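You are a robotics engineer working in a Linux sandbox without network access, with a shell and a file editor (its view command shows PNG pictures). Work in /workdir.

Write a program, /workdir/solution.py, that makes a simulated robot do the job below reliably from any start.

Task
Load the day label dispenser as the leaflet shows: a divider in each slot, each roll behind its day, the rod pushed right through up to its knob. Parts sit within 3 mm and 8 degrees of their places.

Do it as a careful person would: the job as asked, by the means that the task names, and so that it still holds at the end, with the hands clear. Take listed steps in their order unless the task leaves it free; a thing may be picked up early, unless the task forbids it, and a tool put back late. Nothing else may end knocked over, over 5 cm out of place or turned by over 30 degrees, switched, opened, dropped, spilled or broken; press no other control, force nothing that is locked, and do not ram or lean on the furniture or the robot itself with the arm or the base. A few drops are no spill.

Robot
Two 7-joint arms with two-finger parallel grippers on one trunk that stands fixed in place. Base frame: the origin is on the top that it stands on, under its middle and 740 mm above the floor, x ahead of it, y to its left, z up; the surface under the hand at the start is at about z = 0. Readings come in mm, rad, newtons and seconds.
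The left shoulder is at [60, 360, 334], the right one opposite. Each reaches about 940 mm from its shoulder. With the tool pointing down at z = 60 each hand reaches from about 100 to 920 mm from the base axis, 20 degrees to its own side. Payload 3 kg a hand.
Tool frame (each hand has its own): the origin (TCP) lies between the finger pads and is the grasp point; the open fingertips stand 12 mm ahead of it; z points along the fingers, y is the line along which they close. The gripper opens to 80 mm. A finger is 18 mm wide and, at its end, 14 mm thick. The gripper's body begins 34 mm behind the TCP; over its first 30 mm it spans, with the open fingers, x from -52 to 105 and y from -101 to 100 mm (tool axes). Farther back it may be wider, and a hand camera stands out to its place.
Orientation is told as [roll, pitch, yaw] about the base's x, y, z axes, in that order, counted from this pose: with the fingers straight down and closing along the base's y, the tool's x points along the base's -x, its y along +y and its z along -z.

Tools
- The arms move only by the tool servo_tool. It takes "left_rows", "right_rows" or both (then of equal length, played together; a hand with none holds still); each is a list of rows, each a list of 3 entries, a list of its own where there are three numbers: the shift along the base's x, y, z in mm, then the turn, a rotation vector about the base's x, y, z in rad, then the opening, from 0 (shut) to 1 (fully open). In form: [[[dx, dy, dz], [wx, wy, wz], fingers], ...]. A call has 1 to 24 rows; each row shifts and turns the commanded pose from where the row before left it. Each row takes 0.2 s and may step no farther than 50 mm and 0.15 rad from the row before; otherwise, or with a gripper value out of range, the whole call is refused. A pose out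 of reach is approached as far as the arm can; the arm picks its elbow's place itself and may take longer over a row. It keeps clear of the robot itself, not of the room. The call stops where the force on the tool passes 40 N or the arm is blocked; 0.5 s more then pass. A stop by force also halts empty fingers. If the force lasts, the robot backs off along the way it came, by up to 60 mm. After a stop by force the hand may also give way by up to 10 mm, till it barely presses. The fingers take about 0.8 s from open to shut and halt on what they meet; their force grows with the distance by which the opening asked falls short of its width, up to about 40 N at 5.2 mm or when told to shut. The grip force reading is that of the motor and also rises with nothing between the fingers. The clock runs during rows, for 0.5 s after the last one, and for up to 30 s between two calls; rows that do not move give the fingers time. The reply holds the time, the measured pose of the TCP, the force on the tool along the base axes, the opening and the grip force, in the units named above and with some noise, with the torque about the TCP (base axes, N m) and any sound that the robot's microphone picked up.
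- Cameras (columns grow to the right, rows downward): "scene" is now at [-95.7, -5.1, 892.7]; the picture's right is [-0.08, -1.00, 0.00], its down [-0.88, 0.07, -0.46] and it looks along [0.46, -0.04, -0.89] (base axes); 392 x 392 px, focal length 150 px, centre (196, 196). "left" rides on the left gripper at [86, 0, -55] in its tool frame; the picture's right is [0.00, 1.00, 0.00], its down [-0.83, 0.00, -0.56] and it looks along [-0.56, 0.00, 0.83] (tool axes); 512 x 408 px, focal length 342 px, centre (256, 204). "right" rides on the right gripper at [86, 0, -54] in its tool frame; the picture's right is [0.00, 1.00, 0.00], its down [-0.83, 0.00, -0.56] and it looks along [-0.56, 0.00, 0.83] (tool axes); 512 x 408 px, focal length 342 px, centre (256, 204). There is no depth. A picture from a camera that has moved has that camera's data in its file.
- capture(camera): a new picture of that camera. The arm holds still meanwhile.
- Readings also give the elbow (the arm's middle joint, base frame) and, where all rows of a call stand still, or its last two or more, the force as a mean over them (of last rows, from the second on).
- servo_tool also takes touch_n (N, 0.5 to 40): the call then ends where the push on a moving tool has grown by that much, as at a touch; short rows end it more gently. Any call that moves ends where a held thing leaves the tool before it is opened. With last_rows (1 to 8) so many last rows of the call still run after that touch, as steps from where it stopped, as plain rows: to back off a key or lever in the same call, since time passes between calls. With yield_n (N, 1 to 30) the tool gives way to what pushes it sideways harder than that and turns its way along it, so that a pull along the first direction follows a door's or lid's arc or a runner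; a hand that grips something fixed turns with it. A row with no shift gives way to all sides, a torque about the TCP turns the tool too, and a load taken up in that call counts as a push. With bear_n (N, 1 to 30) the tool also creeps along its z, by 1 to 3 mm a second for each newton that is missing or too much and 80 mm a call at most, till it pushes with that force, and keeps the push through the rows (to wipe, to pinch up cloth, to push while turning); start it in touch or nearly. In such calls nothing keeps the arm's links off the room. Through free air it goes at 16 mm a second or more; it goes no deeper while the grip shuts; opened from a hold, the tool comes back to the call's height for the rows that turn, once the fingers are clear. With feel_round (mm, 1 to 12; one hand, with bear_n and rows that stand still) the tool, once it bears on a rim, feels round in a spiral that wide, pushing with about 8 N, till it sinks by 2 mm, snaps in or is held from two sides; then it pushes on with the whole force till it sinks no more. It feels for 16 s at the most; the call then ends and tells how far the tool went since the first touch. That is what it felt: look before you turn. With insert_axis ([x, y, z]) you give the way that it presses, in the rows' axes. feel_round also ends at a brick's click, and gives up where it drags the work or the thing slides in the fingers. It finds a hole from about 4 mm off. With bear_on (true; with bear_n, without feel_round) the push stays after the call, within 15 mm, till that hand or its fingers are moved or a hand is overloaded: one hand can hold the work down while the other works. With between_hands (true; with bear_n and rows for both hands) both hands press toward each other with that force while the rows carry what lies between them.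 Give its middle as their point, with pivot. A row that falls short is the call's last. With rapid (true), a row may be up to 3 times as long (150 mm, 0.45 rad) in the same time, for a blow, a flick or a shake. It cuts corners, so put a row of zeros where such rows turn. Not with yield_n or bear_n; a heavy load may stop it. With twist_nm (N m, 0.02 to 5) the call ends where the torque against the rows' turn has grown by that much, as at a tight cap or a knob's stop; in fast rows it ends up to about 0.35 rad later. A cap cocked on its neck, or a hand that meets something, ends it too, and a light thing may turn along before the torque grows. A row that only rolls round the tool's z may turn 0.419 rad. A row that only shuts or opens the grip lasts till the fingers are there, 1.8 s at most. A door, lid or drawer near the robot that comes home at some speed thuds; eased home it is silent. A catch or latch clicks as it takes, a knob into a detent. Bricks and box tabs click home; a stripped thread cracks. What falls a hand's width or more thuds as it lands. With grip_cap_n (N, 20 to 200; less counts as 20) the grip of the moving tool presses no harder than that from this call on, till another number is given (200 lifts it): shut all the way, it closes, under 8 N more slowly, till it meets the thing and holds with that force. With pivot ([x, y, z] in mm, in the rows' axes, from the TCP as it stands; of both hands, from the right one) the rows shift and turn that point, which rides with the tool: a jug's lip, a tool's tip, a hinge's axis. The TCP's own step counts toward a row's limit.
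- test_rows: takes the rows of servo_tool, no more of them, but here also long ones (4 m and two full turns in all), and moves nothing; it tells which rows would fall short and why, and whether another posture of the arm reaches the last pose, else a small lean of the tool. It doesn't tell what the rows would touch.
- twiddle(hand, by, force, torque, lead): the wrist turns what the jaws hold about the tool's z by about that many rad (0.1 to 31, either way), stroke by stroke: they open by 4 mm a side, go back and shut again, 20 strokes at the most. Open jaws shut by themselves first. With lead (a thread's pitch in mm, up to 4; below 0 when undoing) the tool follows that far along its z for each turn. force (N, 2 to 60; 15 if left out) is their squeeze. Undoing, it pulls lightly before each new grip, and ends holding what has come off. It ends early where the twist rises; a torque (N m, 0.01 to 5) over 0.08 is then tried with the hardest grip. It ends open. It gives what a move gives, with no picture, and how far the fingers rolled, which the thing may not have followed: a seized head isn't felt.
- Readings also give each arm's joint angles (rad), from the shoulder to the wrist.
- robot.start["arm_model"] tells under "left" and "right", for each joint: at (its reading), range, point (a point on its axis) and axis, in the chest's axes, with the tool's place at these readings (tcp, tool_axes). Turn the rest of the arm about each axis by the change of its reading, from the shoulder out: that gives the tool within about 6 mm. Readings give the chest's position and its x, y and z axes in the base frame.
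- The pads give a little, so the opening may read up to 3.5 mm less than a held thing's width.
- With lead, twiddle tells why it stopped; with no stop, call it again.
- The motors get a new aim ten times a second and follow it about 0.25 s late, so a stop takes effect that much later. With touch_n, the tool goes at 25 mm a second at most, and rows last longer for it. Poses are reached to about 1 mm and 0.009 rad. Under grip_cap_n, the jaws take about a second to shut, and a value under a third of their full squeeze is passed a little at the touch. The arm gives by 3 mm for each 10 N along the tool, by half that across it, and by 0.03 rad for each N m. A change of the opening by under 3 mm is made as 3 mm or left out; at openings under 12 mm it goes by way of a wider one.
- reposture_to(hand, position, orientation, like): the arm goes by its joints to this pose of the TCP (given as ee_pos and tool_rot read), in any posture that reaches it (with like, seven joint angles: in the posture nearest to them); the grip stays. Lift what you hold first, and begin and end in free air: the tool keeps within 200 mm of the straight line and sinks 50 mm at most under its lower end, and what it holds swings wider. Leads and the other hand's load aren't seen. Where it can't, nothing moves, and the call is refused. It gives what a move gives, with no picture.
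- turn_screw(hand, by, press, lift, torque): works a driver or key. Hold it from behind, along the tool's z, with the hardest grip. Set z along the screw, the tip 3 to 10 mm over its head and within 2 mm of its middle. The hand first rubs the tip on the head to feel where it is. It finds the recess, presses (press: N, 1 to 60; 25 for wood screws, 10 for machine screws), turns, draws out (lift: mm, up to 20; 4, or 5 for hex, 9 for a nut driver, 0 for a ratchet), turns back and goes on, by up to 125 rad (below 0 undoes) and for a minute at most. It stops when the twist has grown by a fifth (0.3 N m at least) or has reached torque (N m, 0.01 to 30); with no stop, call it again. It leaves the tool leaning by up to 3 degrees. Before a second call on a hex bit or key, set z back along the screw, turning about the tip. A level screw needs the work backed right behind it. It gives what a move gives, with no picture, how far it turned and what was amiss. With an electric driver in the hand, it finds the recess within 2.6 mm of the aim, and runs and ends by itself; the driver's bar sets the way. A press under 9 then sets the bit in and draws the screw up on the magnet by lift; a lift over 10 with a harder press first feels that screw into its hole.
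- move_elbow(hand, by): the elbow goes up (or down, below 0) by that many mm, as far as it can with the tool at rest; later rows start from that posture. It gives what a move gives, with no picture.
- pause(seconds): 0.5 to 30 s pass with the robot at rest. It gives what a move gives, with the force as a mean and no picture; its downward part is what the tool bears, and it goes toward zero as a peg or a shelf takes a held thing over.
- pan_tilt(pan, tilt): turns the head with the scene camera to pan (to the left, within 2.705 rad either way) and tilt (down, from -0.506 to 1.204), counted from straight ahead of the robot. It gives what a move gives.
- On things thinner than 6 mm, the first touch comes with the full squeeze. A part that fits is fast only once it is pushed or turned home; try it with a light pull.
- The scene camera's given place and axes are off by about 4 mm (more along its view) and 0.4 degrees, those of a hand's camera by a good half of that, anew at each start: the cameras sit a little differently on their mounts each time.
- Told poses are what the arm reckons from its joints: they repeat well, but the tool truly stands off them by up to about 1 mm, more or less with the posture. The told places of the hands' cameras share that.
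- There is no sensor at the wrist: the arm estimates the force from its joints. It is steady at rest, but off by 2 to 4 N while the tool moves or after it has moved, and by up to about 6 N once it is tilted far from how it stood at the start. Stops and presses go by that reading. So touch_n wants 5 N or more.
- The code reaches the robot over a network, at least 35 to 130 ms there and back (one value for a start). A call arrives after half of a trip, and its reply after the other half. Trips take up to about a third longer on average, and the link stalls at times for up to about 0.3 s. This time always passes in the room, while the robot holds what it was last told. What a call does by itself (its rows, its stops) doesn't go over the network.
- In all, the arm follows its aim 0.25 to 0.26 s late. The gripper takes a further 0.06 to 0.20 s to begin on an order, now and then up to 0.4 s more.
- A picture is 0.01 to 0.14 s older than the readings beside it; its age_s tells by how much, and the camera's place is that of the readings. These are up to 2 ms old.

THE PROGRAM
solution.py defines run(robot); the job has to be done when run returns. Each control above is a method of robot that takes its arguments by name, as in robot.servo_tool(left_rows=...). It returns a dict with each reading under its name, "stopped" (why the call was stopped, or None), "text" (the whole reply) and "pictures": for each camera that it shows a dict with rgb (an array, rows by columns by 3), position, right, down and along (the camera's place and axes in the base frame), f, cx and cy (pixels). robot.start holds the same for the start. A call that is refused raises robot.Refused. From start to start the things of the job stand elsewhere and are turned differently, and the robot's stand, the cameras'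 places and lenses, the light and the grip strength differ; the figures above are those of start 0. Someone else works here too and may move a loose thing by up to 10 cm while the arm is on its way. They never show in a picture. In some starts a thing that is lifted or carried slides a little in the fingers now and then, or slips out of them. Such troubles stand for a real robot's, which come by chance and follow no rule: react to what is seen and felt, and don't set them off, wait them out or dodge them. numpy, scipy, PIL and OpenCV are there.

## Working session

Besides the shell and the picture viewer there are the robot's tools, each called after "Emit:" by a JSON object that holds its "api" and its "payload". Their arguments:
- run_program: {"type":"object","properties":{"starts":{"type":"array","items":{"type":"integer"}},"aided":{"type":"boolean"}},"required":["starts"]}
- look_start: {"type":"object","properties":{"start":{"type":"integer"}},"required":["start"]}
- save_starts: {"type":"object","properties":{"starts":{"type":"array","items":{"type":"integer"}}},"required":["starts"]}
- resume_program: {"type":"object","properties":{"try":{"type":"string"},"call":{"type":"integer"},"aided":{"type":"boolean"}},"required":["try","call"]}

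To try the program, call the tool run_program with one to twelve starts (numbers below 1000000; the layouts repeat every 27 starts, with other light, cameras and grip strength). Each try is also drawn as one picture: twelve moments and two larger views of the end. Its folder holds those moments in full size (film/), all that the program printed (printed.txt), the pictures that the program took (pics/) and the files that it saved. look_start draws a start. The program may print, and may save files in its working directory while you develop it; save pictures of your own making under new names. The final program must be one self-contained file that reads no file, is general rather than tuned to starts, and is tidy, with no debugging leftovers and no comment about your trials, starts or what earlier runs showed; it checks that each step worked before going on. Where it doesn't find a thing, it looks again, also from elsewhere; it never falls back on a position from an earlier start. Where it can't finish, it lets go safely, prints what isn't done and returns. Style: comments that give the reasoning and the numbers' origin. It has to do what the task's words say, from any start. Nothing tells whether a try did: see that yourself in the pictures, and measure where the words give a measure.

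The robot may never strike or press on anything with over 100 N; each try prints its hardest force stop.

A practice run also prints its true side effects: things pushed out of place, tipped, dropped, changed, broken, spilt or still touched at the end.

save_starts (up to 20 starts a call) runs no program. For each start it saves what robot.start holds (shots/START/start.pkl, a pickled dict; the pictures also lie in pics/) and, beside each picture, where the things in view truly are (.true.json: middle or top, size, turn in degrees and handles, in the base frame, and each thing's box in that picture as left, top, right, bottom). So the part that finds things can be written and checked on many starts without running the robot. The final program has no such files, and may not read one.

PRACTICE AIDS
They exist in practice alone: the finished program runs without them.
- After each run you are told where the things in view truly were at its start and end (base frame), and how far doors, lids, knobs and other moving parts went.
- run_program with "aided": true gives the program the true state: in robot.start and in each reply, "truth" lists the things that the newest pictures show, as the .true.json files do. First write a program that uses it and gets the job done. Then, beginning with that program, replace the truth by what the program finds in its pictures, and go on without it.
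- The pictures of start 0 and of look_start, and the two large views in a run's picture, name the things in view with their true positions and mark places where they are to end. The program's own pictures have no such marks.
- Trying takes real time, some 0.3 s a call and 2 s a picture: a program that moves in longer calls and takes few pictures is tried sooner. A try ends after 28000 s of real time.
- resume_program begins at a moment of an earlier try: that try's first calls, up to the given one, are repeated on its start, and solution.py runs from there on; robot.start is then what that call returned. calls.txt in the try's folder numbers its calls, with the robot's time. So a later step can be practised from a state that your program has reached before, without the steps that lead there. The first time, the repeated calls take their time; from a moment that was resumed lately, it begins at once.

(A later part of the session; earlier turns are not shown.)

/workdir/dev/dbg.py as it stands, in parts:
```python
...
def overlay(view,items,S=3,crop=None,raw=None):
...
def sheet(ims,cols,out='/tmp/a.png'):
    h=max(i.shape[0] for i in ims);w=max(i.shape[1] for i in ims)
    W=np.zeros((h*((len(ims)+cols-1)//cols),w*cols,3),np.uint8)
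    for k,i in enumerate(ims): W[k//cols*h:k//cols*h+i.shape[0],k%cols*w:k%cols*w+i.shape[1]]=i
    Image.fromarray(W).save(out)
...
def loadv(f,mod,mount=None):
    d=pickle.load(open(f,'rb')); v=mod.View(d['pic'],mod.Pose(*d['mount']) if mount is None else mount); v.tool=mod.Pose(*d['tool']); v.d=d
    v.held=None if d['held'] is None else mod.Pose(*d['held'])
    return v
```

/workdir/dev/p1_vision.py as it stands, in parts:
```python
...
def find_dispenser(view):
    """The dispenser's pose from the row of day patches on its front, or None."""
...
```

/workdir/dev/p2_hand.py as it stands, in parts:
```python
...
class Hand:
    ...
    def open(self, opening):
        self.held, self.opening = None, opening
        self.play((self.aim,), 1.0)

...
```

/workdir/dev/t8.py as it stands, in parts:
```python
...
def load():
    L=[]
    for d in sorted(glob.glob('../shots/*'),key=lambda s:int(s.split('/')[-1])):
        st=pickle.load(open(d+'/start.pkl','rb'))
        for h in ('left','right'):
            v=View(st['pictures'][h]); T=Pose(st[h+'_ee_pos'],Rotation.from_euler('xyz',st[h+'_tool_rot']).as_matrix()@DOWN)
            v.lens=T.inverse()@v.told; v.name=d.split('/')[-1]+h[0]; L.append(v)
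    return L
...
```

```bash
cd /workdir/runs; cut -c1-260 018_start18/log.txt | head -70; echo; cut -c1-230 019_start17/log.txt | head -70
```

```text
[14 376s] rod guess <[ 472.29 -563.25   18.  ] [  -0.    -0.  -109.5]> 6.34
[19 379s] rod <[ 471.82 -566.43   19.75] [   0.41   -0.58 -110.19]> 6.67 0.74
[21 379s] rod plan 172 0.00 1 0.00
[23 385s]    ! ['stopped in row 7 (right hand): the force on the tool changed by as much as was asked; the '] [-0.3, -0.9, 3.1] [310.1, -507.4, 24.4]
[24 386s]    ! ['stopped in row 2 (right hand): the force on the tool changed by as much as was asked; the '] [0.6, -0.6, 1.6] [310.1, -507.7, 24.4]
[24 386s] felt 6.50
[31 399s] dispenser <[366.29 -74.85  -5.73] [0.   0.   1.83]> 1.00
[34 401s]    off left [-2.   1.  -1.9] [-0.     0.003  0.006]
[34 401s] dispenser <[368.32 -74.79  -5.6 ] [0.   0.   1.76]> 1.00
[34 401s] held rod <[ 0.01 -0.01  1.  ] [ 0.67 -0.   -0.  ]> <[-1.39 -0.2  -0.08] [ 0.8  -0.01  0.89]> 0.68
[38 404s] dispenser <[365.94 -74.65  -5.85] [0.   0.   1.85]> 1.00
[41 406s] dispenser <[368.2  -74.61  -5.72] [0.   0.   1.74]> 1.00
[41 406s] held rod <[ 0.   -0.03  2.  ] [ 1. -0. -0.]> <[-0.48  0.42  0.08] [ 1.5  -0.01  1.05]> 0.65
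[43 408s]    ! ['stopped in row 4 (right hand): the force on the tool changed by as much as was asked; the '] [-0.4, -0.9, 0.4] [373.5, -366.5, 52.1]
[44 410s]    ! ['stopped in row 3 (right hand): the force on the tool changed by as much as was asked; the '] [-0.2, -0.1, 0.1] [373.2, -365.8, 53.4]
[45 410s] dispenser <[368.25 -72.15  -5.7 ] [0.   0.   1.92]> 1.00
[45 410s] rod in 12.33 2.46
[50 414s] dispenser <[366.25 -72.24  -5.87] [0.   0.   1.97]> 1.00
[53 416s] dispenser <[368.55 -72.32  -5.76] [0.   0.   1.91]> 1.00
[53 416s] held rod <[ 0.29 -0.    1.98] [-0.33 -0.    0.05]> <[ 0.03 -0.47 -0.2 ] [-0.12  0.    0.53]> 0.66
[55 418s]    ! ['stopped in row 4 (right hand): the force on the tool changed by as much as was asked; the '] [1.4, 0.3, 0.0] [375.7, -362.9, 52.8]
[56 419s]    ! ['stopped in row 3 (right hand): the force on the tool changed by as much as was asked; the '] [0.6, 1.2, 0.2] [375.4, -360.6, 52.8]
[57 420s]    ! ['stopped in row 2 (right hand): the force on the tool changed by as much as was asked; the '] [-0.7, 0.5, -1.6] [375.4, -358.9, 52.7]
[58 421s]    ! ['stopped in row 2 (right hand): the force on the tool changed by as much as was asked; the '] [-1.1, 0.0, -0.3] [375.2, -355.6, 53.2]
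[59 422s]    ! ['stopped in row 1 (right hand): the force on the tool changed by as much as was asked; the '] [-0.2, -0.4, -0.6] [375.2, -354.5, 52.8]
[60 422s] dispenser <[368.35 -63.51  -5.75] [0.  0.  2.3]> 0.49
[60 422s] rod in 3.84 8.81
[63 425s]    test left hand would fall short: row 1 (row 1: the arm would meet the other arm; short by 5.0 mm and 0.035 rad; another posture of the arm reaches the last
[64 425s]    test left hand would fall short: row 1, 2, 3 (row 1: the arm would meet the other arm; short by 9.0 mm and 0.052 rad; another posture of the arm reaches th
[65 425s]    test left hand would fall short: row 1, 2, 3 (row 1: the arm would meet the other arm; short by 14.0 mm and 0.07 rad; another posture of the arm reaches th
[67 426s] TROUBLE the left hand didn't get where it was sent
[68 428s]    ! ['stopped in row 8 (right hand): the force on the tool changed by as much as was asked; the '] [1.0, -0.2, 2.2] [381.0, -374.0, 23.3]
[69 429s]    ! ['stopped in row 2 (right hand): the force on the tool changed by as much as was asked; the '] [0.3, 0.2, 2.8] [380.9, -373.9, 22.8]
[75 439s] dispenser <[366.53 -61.93  -0.12] [0.   0.   2.23]> 1.00
[77 440s] dispenser <[366.14 -61.87  -0.37] [0.   0.   2.22]> 0.97
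[80 442s] rod guess <[ 382.68 -204.02   18.  ] [0. 0. 0.]> 8.51
[85 445s] rod <[ 382.53 -202.67   18.09] [0.15 0.   0.09]> 8.50 0.89
[87 445s] rod plan 172 0.00 1 0.00
[89 452s] felt 0.49
[95 461s] dispenser <[366.34 -63.41  -5.93] [0.  0.  2.4]> 1.00
[98 463s] dispenser <[368.28 -63.28  -5.55] [0.   0.   2.29]> 1.00
[98 463s] held rod <[ 0.   -0.03  2.  ] [ 1. -0. -0.]> <[-1.21 -0.38  0.84] [ 1.26 -0.01  0.77]> 0.68
[102 466s] dispenser <[366.27 -63.64  -6.02] [0.   0.   2.38]> 1.00
[105 468s] dispenser <[368.44 -63.48  -5.77] [0.   0.   2.27]> 1.00
[105 468s] held rod <[ 0.01 -0.01  2.  ] [ 0.67 -0.   -0.  ]> <[-1.09 -0.06  0.99] [ 1.84 -0.01  1.38]> 0.68
[107 472s]    ! ['stopped in row 5 (right hand): the force on the tool changed by as much as was asked; the '] [-0.6, -0.8, 0.3] [376.1, -354.5, 48.1]
[108 473s]    ! ['stopped in row 3 (right hand): the force on the tool changed by as much as was asked; the '] [-1.1, -1.7, -1.6] [376.4, -350.9, 47.3]
[109 474s]    ! ['stopped in row 2 (right hand): the force on the tool changed by as much as was asked; the '] [-1.7, 0.2, -0.3] [375.6, -349.5, 47.3]
[110 475s]    ! ['stopped in row 2 (right hand): the force on the tool changed by as much as was asked; the '] [-1.2, -0.9, 0.4] [376.4, -347.8, 47.1]
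[111 476s]    ! ['stopped in row 2 (right hand): the force on the tool changed by as much as was asked; the '] [-1.3, -0.9, 0.7] [375.7, -347.4, 48.2]
[112 476s] dispenser <[368.16 -56.37  -5.67] [0.   0.   2.55]> 0.51
[112 476s] rod in 5.78 7.11
[115 478s]    test left hand would fall short: row 1, 2, 3 (row 1: the arm would meet the other arm; short by 17.0 mm and 0.105 rad; another posture of the arm reaches t
[116 478s]    test left hand would fall short: row 1, 2, 3 (row 1: the arm would meet the other arm; short by 22.0 mm and 0.122 rad; another posture of the arm reaches t
[117 478s]    test left hand would fall short: row 1, 2, 3 (row 1: the arm would meet the other arm; short by 27.0 mm and 0.122 rad; another posture of the arm reaches t
[118 478s]    test left hand would fall short: row 1, 2, 3, 4 (row 1: the arm would meet the other arm; short by 13.0 mm and 0.087 rad; another posture of the arm reache
[119 478s]    test left hand would fall short: row 1, 2, 3, 4 (row 1: the arm would meet the other arm; short by 18.0 mm and 0.105 rad; another posture of the arm reache
[120 478s]    test left hand would fall short: row 1, 2, 3, 4 (row 1: the arm would meet the other arm; short by 23.0 mm and 0.105 rad; another posture of the arm reache
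[120 478s] TROUBLE the free hand can't get a view of the rod
[121 480s]    ! ['stopped in row 7 (right hand): the force on the tool changed by as much as was asked; the '] [0.8, 0.3, -0.3] [379.8, -366.4, 21.8]
[122 482s]    ! ['stopped in row 3 (right hand): the force on the tool changed by as much as was asked; the '] [0.1, 1.1, 2.9] [380.6, -366.2, 19.2]
[123 482s]    ! ['stopped in row 2 (right hand): the force on the tool changed by as much as was asked; the '] [-0.4, 0.8, 2.1] [380.1, -366.3, 19.2]
[129 493s] dispenser <[365.92 -55.03  -0.53] [0.   0.   2.47]> 1.00
[131 494s] dispenser <[366.07 -54.89  -0.4 ] [0.   0.   2.51]> 0.96
[134 496s] rod guess <[ 390.9  -197.32   18.  ] [ 0.  -0.  -0.5]> 8.61
[139 499s] rod <[ 389.58 -196.29   19.89] [ 0.53 -0.   -0.18]> 8.82 0.88
[141 499s] rod plan 172 0.00 1 0.00
[143 506s] felt 0.73
[149 515s]    off left [-2.  -1.8 -0.7] [ 0.005 -0.007 -0.005]
[149 515s] dispenser <[365.97 -56.54  -5.96] [0.   0.   2.64]> 1.00

[12 439s] rod guess <[ 464.38 -470.58   18.  ] [ -0.   -0.  -90.5]> 7.32
[17 442s] rod <[ 466.02 -470.16   18.25] [  0.05  -0.05 -90.13]> 7.96 0.70
[19 442s]    test right hand would fall short: row 16, 17, 18, 19 (row 16: joint 4 at its end (1 is at the shoulder); short by 49.0 mm and 0.0 rad; another posture of t
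[20 442s] rod plan 172 0.00 1 0.20
[22 448s] felt 0.90
[28 460s] dispenser <[358.27 -91.6   -5.47] [  0.     0.   -15.11]> 0.35
[31 463s] dispenser <[358.78 -91.3   -2.29] [  0.     0.   -15.07]> 1.00
[31 463s] held rod <[ 1.58 -0.03  7.84] [ 0.98 -0.   -0.2 ]> <[ 0.75 -2.3   6.07] [-0.11 -0.   -0.1 ]> 0.69
[35 466s] dispenser <[358.23 -91.58  -5.32] [  0.     0.   -15.11]> 1.00
[38 469s] dispenser <[358.92 -91.24  -2.24] [  0.     0.   -15.08]> 1.00
[38 469s] held rod <[ 0. -0.  0.] [-0.33 -0.    0.07]> <[ 1.07 -0.32 -0.97] [-0.6 -0.  -0.5]> 0.66
[40 471s]    ! ['stopped in row 3 (right hand): the force on the tool changed by as much as was asked; the '] [-1.3, 1.7, -1.4] [280.3, -377.0, 36.0]
[41 472s]    ! ['stopped in row 2 (right hand): the force on the tool changed by as much as was asked; the '] [-0.4, 0.6, -1.0] [280.7, -376.8, 35.9]
[42 472s] dispenser <[359.68 -88.67  -2.26] [  0.     0.   -14.93]> 1.00
[42 472s] rod in 19.45 2.68
[47 476s] dispenser <[359.   -88.99  -5.34] [  0.     0.   -14.97]> 1.00
[50 478s] dispenser <[359.79 -88.71  -2.52] [  0.     0.   -14.93]> 1.00
[50 478s] held rod <[ 0.68 -0.05  1.88] [ 1.25 -0.   -0.45]> <[-0.89  1.12  0.68] [ 0.3  -0.01  0.04]> 0.67
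[52 480s]    ! ['stopped in row 3 (right hand): the force on the tool changed by as much as was asked; the '] [-0.1, 0.9, -2.1] [281.9, -374.5, 35.7]
[53 482s]    ! ['stopped in row 2 (right hand): the force on the tool changed by as much as was asked; the '] [0.1, 1.5, -0.8] [283.0, -372.9, 36.3]
[54 483s]    ! ['stopped in row 3 (right hand): the force on the tool changed by as much as was asked; the '] [-1.1, 0.8, -0.8] [282.8, -370.2, 35.8]
[55 484s]    ! ['stopped in row 2 (right hand): the force on the tool changed by as much as was asked; the '] [-2.7, 2.0, -1.1] [283.6, -369.5, 35.6]
[56 484s] dispenser <[361.69 -82.13  -2.53] [  0.     0.   -14.63]> 0.52
[56 484s] rod in 13.16 6.85
[61 488s] dispenser <[360.62 -82.14  -5.37] [  0.     0.   -14.66]> 1.00
[64 490s] dispenser <[361.58 -81.85  -2.34] [  0.     0.   -14.63]> 1.00
[64 490s] held rod <[ 4.76 -0.01  8.79] [ 0.59 -0.   -0.32]> <[3.37 1.86 8.88] [ 0.64 -0.    0.49]> 0.71
[66 493s]    ! ['stopped in row 3 (right hand): the force on the tool changed by as much as was asked; the '] [-0.9, 0.7, -0.7] [280.4, -366.6, 30.0]
[67 494s]    ! ['stopped in row 2 (right hand): the force on the tool changed by as much as was asked; the '] [0.0, 1.1, -0.2] [280.2, -365.6, 29.9]
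[68 494s] dispenser <[362.12 -79.11  -2.48] [  0.     0.   -14.63]> 1.00
[68 494s] rod in 15.35 2.79
[69 495s]    ! ['stops so far: 1, the hardest at 40 N', 'stopped in row 1 (right hand): the force on the tool passed its limit at 40 N (the reading'] [-1.3, 2.8, -1.0] [275.6, -378.5, 29.8]
[70 497s]    ! ['stops so far: 1, the hardest at 40 N'] [-0.1, 0.6, 0.2] [276.0, -379.3, 29.6]
[70 497s] TROUBLE the rod doesn't go in
[71 499s]    ! ['stops so far: 1, the hardest at 40 N'] [-0.9, 0.6, -2.8] [275.5, -379.1, 134.9]
[72 502s]    ! ['stops so far: 1, the hardest at 40 N'] [0.6, 1.7, 1.0] [399.8, 471.0, 302.0]
[73 503s]    ! ['stops so far: 1, the hardest at 40 N'] [-0.3, 1.2, -1.8] [276.2, -379.1, 149.2]
[74 506s]    ! ['stops so far: 1, the hardest at 40 N'] [-1.2, 0.3, 0.9] [341.8, -188.5, 191.3]
[75 506s] dispenser <[354.29 -82.96  -2.11] [  0.     0.   -14.94]> 0.30
[76 508s]    ! ['stops so far: 1, the hardest at 40 N'] [0.1, 2.0, -1.2] [379.0, -204.7, 180.7]
[77 508s] dispenser <[355.71 -77.95  -0.03] [  0.     0.   -14.97]> 0.61
[79 511s]    ! ['stops so far: 1, the hardest at 40 N'] [-0.8, 2.7, -1.4] [372.9, -409.4, 341.5]
[80 511s]    off right [ 0.2 -1.6 -1.3] [ 0.     0.005 -0.007]
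[80 511s] rod guess <[ 323.31 -215.24   18.  ] [  0.   -0.  -20.5]> 9.11
[82 513s]    ! ['stops so far: 1, the hardest at 40 N'] [-1.4, -1.2, 0.0] [256.7, -333.5, 332.2]
[84 514s]    ! ['stops so far: 1, the hardest at 40 N'] [-0.3, 1.6, -1.1] [388.8, -382.8, 333.1]
[85 514s] rod <[ 323.14 -212.71   16.91] [ -1.65   0.29 -20.06]> 8.37 0.87
[86 514s]    test right hand would fall short: row 6, 7, 8, 9 (row 6: the arm would meet the robot's body; short by 15.0 mm and 0.087 rad; another posture of the arm re
[87 514s]    test right hand would fall short: row 8, 9, 10, 11 (row 8: the arm would meet the robot's body; short by 13.0 mm and 0.122 rad; another posture of the arm 
[88 514s]    test right hand would fall short: row 7, 8, 9 (row 7: the arm would meet the robot's body; short by 48.0 mm and 0.0 rad; another posture of the arm reaches
[89 514s]    test right hand would fall short: row 9, 10, 11 (row 9: the arm would meet the robot's body; short by 45.0 mm and 0.0 rad; another posture of the arm reach
[90 514s]    test right hand would fall short: row 7, 8, 9 (row 7: the arm would meet the robot's body; short by 21.0 mm and 0.0 rad; another posture of the arm reaches
[91 514s]    test right hand would fall short: row 9, 10, 11 (row 9: the arm would meet the robot's body; short by 18.0 mm and 0.0 rad; another posture of the arm reach
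[92 514s]    test right hand would fall short: row 6, 7, 8, 9 (row 6: the arm would meet the robot's body; short by 21.0 mm and 0.122 rad; no clear posture reaches the 
[93 514s]    test right hand would fall short: row 8, 9, 10, 11 (row 8: the arm would meet the robot's body; short by 20.0 mm and 0.192 rad; no clear posture reaches th
[94 514s]    test right hand would fall short: row 6, 7, 8, 9 (row 6: the arm would meet the robot's body; short by 7.0 mm and 0.035 rad; another posture of the arm rea
[95 514s]    test right hand would fall short: row 8, 9, 10, 11 (row 8: the arm would meet the robot's body; short by 5.0 mm and 0.052 rad; no clear posture reaches the
[96 514s]    test right hand would fall short: row 7, 8, 9 (row 7: the arm would meet the robot's body; short by 33.0 mm and 0.0 rad; another posture of the arm reaches
[97 514s]    test right hand would fall short: row 9, 10, 11 (row 9: the arm would meet the robot's body; short by 45.0 mm and 0.0 rad; another posture of the arm reach
[98 514s]    test right hand would fall short: row 6, 7, 8, 9 (row 6: joint 2, 4 at its end (1 is at the shoulder); short by 15.0 mm and 0.087 rad; no clear posture rea
[99 514s]    test right hand would fall short: row 8, 9, 10, 11 (row 8: joint 2, 4 at its end (1 is at the shoulder); short by 14.0 mm and 0.122 rad; no clear posture r
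[100 514s]    test right hand would fall short: row 7, 8, 9 (row 7: joint 2, 4 at its end (1 is at the shoulder); short by 48.0 mm and 0.0 rad; no clear posture reaches 
[101 514s]    test right hand would fall short: row 9, 10, 11 (row 9: joint 2, 4 at its end (1 is at the shoulder); short by 48.0 mm and 0.0 rad; no clear posture reache
[102 514s]    test right hand would fall short: row 7, 8, 9 (row 7: joint 2, 4 at its end (1 is at the shoulder); short by 25.0 mm and 0.0 rad; another posture of the ar
[103 514s]    test right hand would fall short: row 9, 10, 11 (row 9: joint 2, 4 at its end (1 is at the shoulder); short by 25.0 mm and 0.0 rad; another posture of the 
[103 514s] TROUBLE the rod lies out of reach
[104 518s]    ! ['stops so far: 1, the hardest at 40 N'] [-0.4, 2.3, 1.1] [333.9, -185.6, 194.9]
[105 518s] dispenser <[355.91 -77.75  -0.23] [  0.     0.   -14.89]> 1.00
[106 520s]    ! ['stops so far: 1, the hardest at 40 N'] [-0.5, 1.5, -1.3] [380.4, -197.4, 183.6]
[107 520s] dispenser <[355.67 -77.89  -0.25] [  0.     0.   -14.88]> 0.98
```

```bash
cd /workdir/dev; cat > t14.py <<'EOF'
import sys,numpy as np
import p1_vision as V
from p1_vision import *
from dbg import *
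np.set_printoptions(suppress=True,precision=3,linewidth=200)
ims=[]
for f in sys.argv[1:]:
    v=loadv(f,V); print(f,v.d['hand'],v.d['mount'][0],Rotation.from_matrix(v.d['mount'][1]).as_rotvec())
    D=find_dispenser(v); print(D.p)
    ims.append(overlay(v,[(label_shape,D,280)],2))
sheet(ims,2)
EOF
python t14.py ../runs/018_start18/v038.pkl ../runs/018_start18/v041.pkl ../runs/017_start17/v428.pkl ../runs/017_start17/v430.pkl; python -c "
import pickle;print(pickle.load(open('../runs/017_start18/v353.pkl','rb'))['mount'])"
```

```text
../runs/018_start18/v038.pkl left [0. 0. 0.] [0. 0. 0.]
[365.942 -74.664  -5.831]
../runs/018_start18/v041.pkl left [0. 0. 0.] [0. 0. 0.]
[368.201 -74.613  -5.719]
../runs/017_start17/v428.pkl left [ 0.616 -3.48  -5.104] [0.    0.    0.002]
[355.227 -89.29   -0.803]
../runs/017_start17/v430.pkl left [ 0.616 -3.48  -5.104] [0.    0.    0.002]
[353.671 -88.721  -0.786]
(array([ 0.17334983,  0.40813169, -5.25979056]), array([[ 9.99999999e-01, -4.77628131e-05, -2.82954826e-17],
       [ 4.77628131e-05,  9.99999999e-01,  2.08044171e-16],
       [-2.80337311e-17,  1.35718433e-16,  1.00000000e+00]]))
```

View /tmp/a.png

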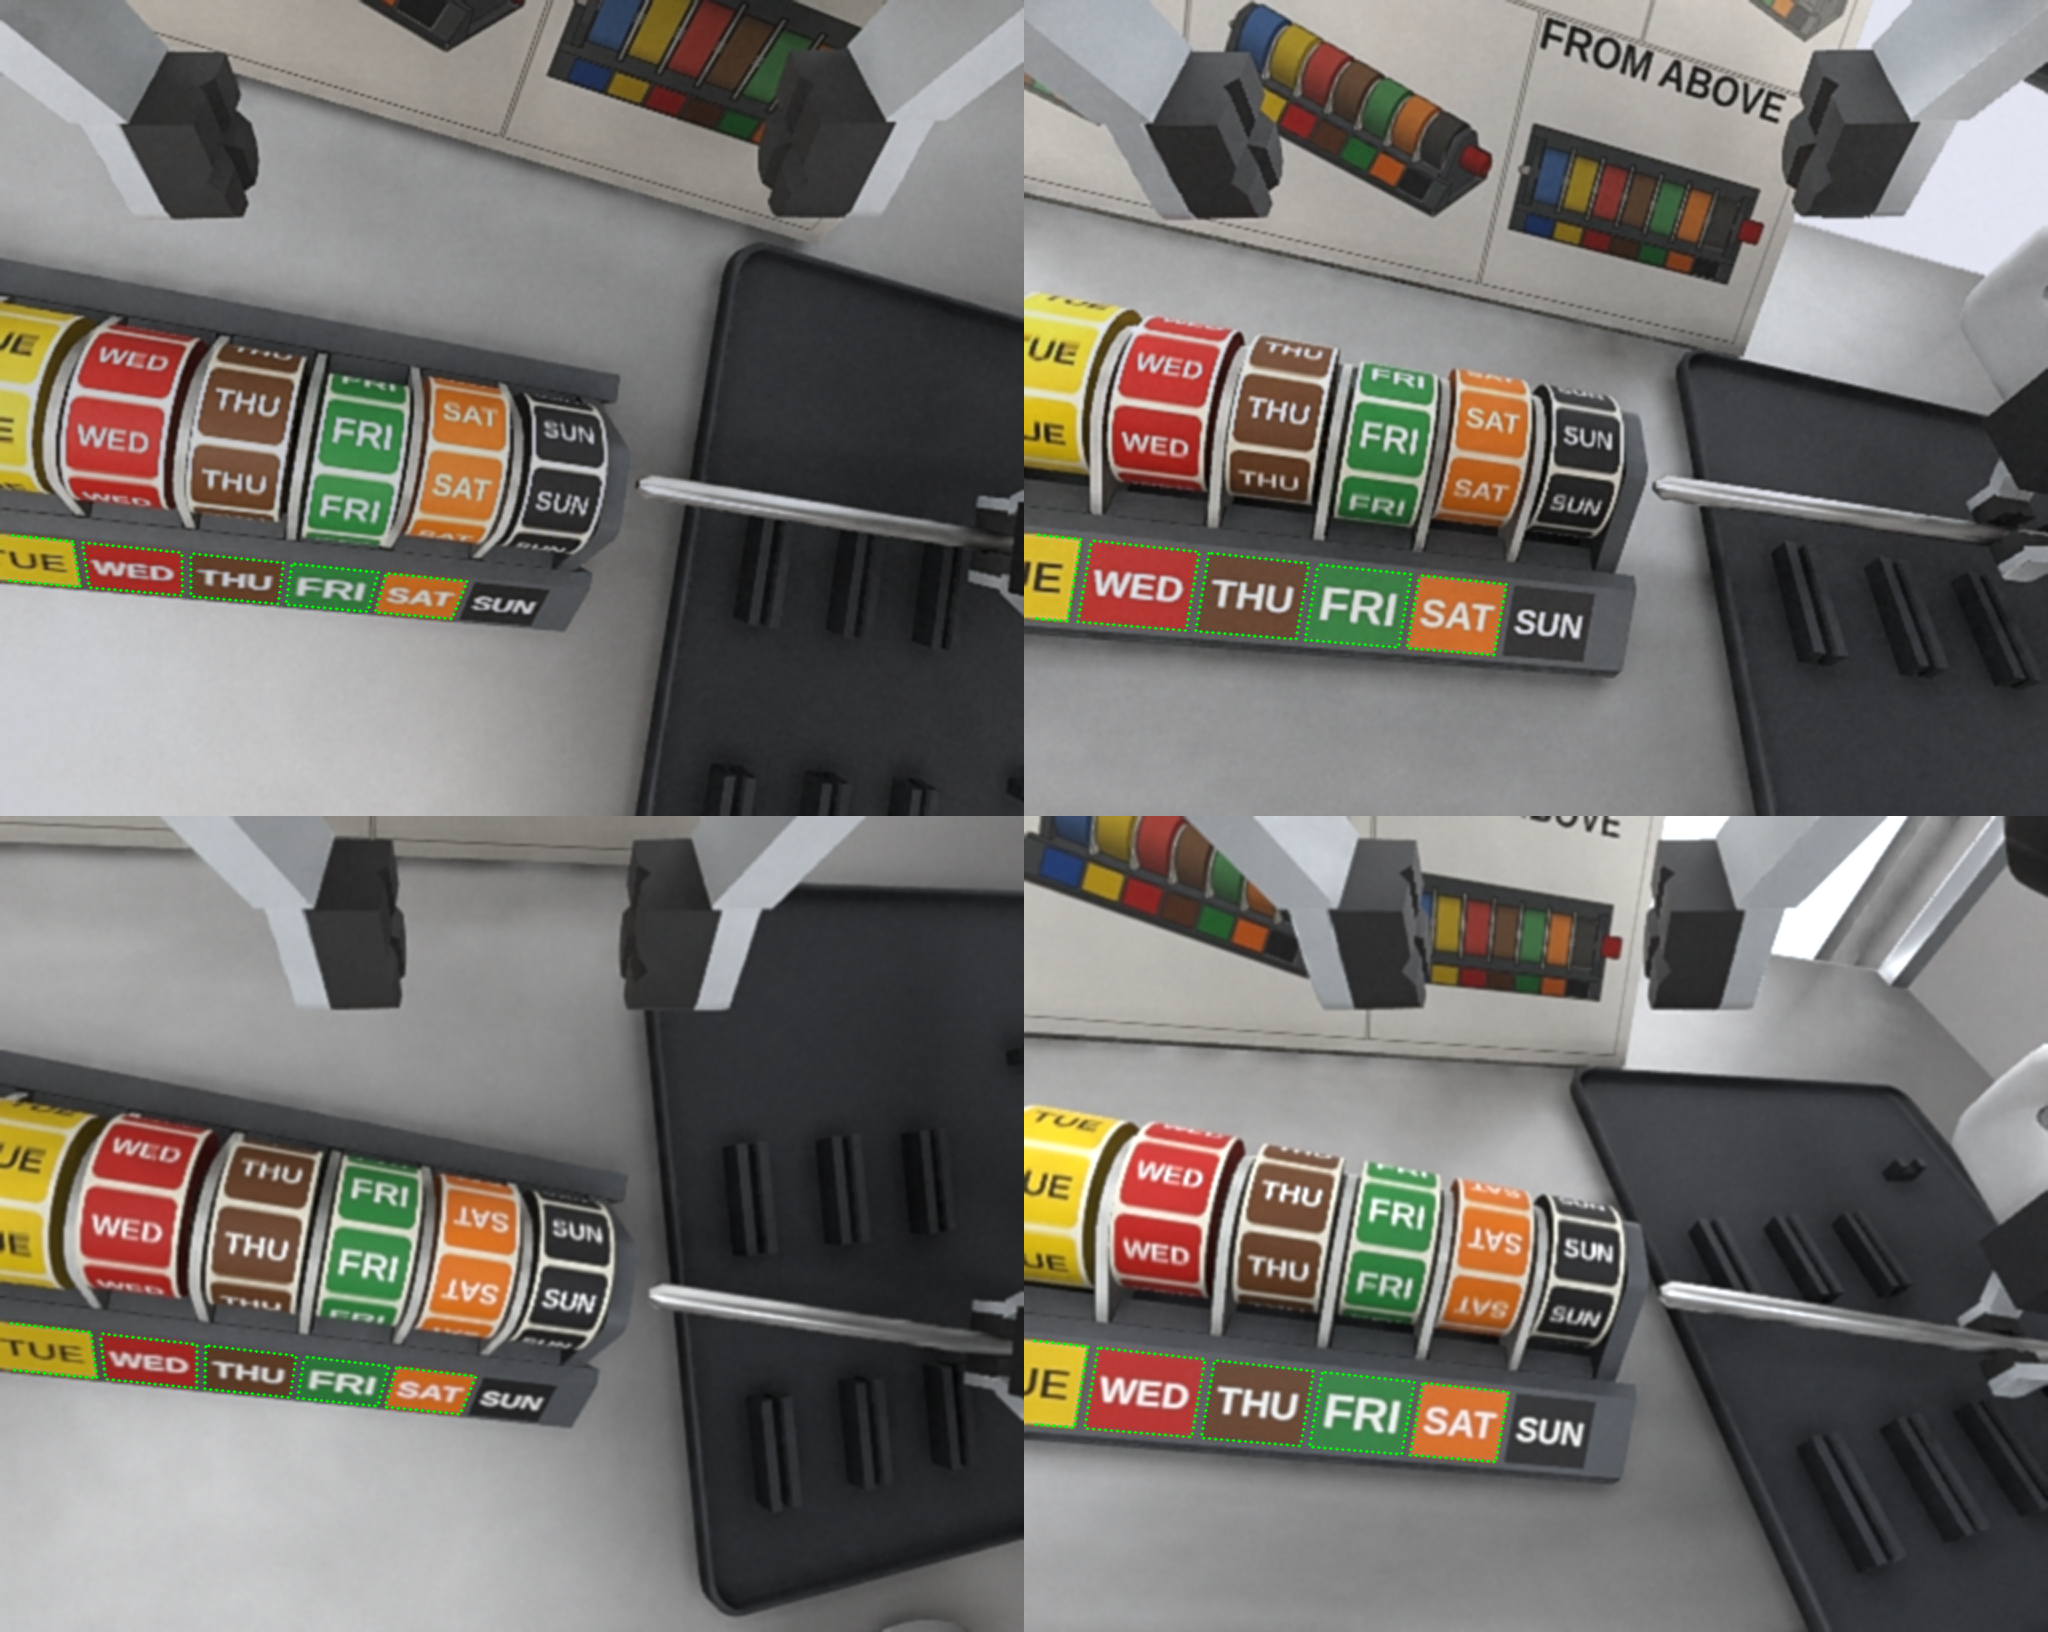

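```bash
cd /workdir/runs; ls 018_start18/film; grep -m3 "meet the other" 018_start18/log.txt; python - <<'EOF'
from PIL import Image
import glob
f=sorted(glob.glob('/workdir/runs/018_start18/film/*'))
ims=[Image.open(x) for x in f[6:10]]
print(ims[0].size)
w,h=ims[0].size
W=Image.new('RGB',(2*w,2*h))
for k,i in enumerate(ims): W.paste(i,(k%2*w,k//2*h))
W.save('/tmp/a.png')
EOF
```

```text
00_0s.png
01_35s.png
02_59s.png
03_92s.png
04_135s.png
05_190s.png
06_236s.png
07_330s.png
08_455s.png
09_593s.png
10_661s.png
11_740s.png
[63 425s]    test left hand would fall short: row 1 (row 1: the arm would meet the other arm; short by 5.0 mm and 0.035 rad; another posture of the arm reaches the last
[64 425s]    test left hand would fall short: row 1, 2, 3 (row 1: the arm would meet the other arm; short by 9.0 mm and 0.052 rad; another posture of the arm reaches th
[65 425s]    test left hand would fall short: row 1, 2, 3 (row 1: the arm would meet the other arm; short by 14.0 mm and 0.07 rad; another posture of the arm reaches th
(640, 400)
```

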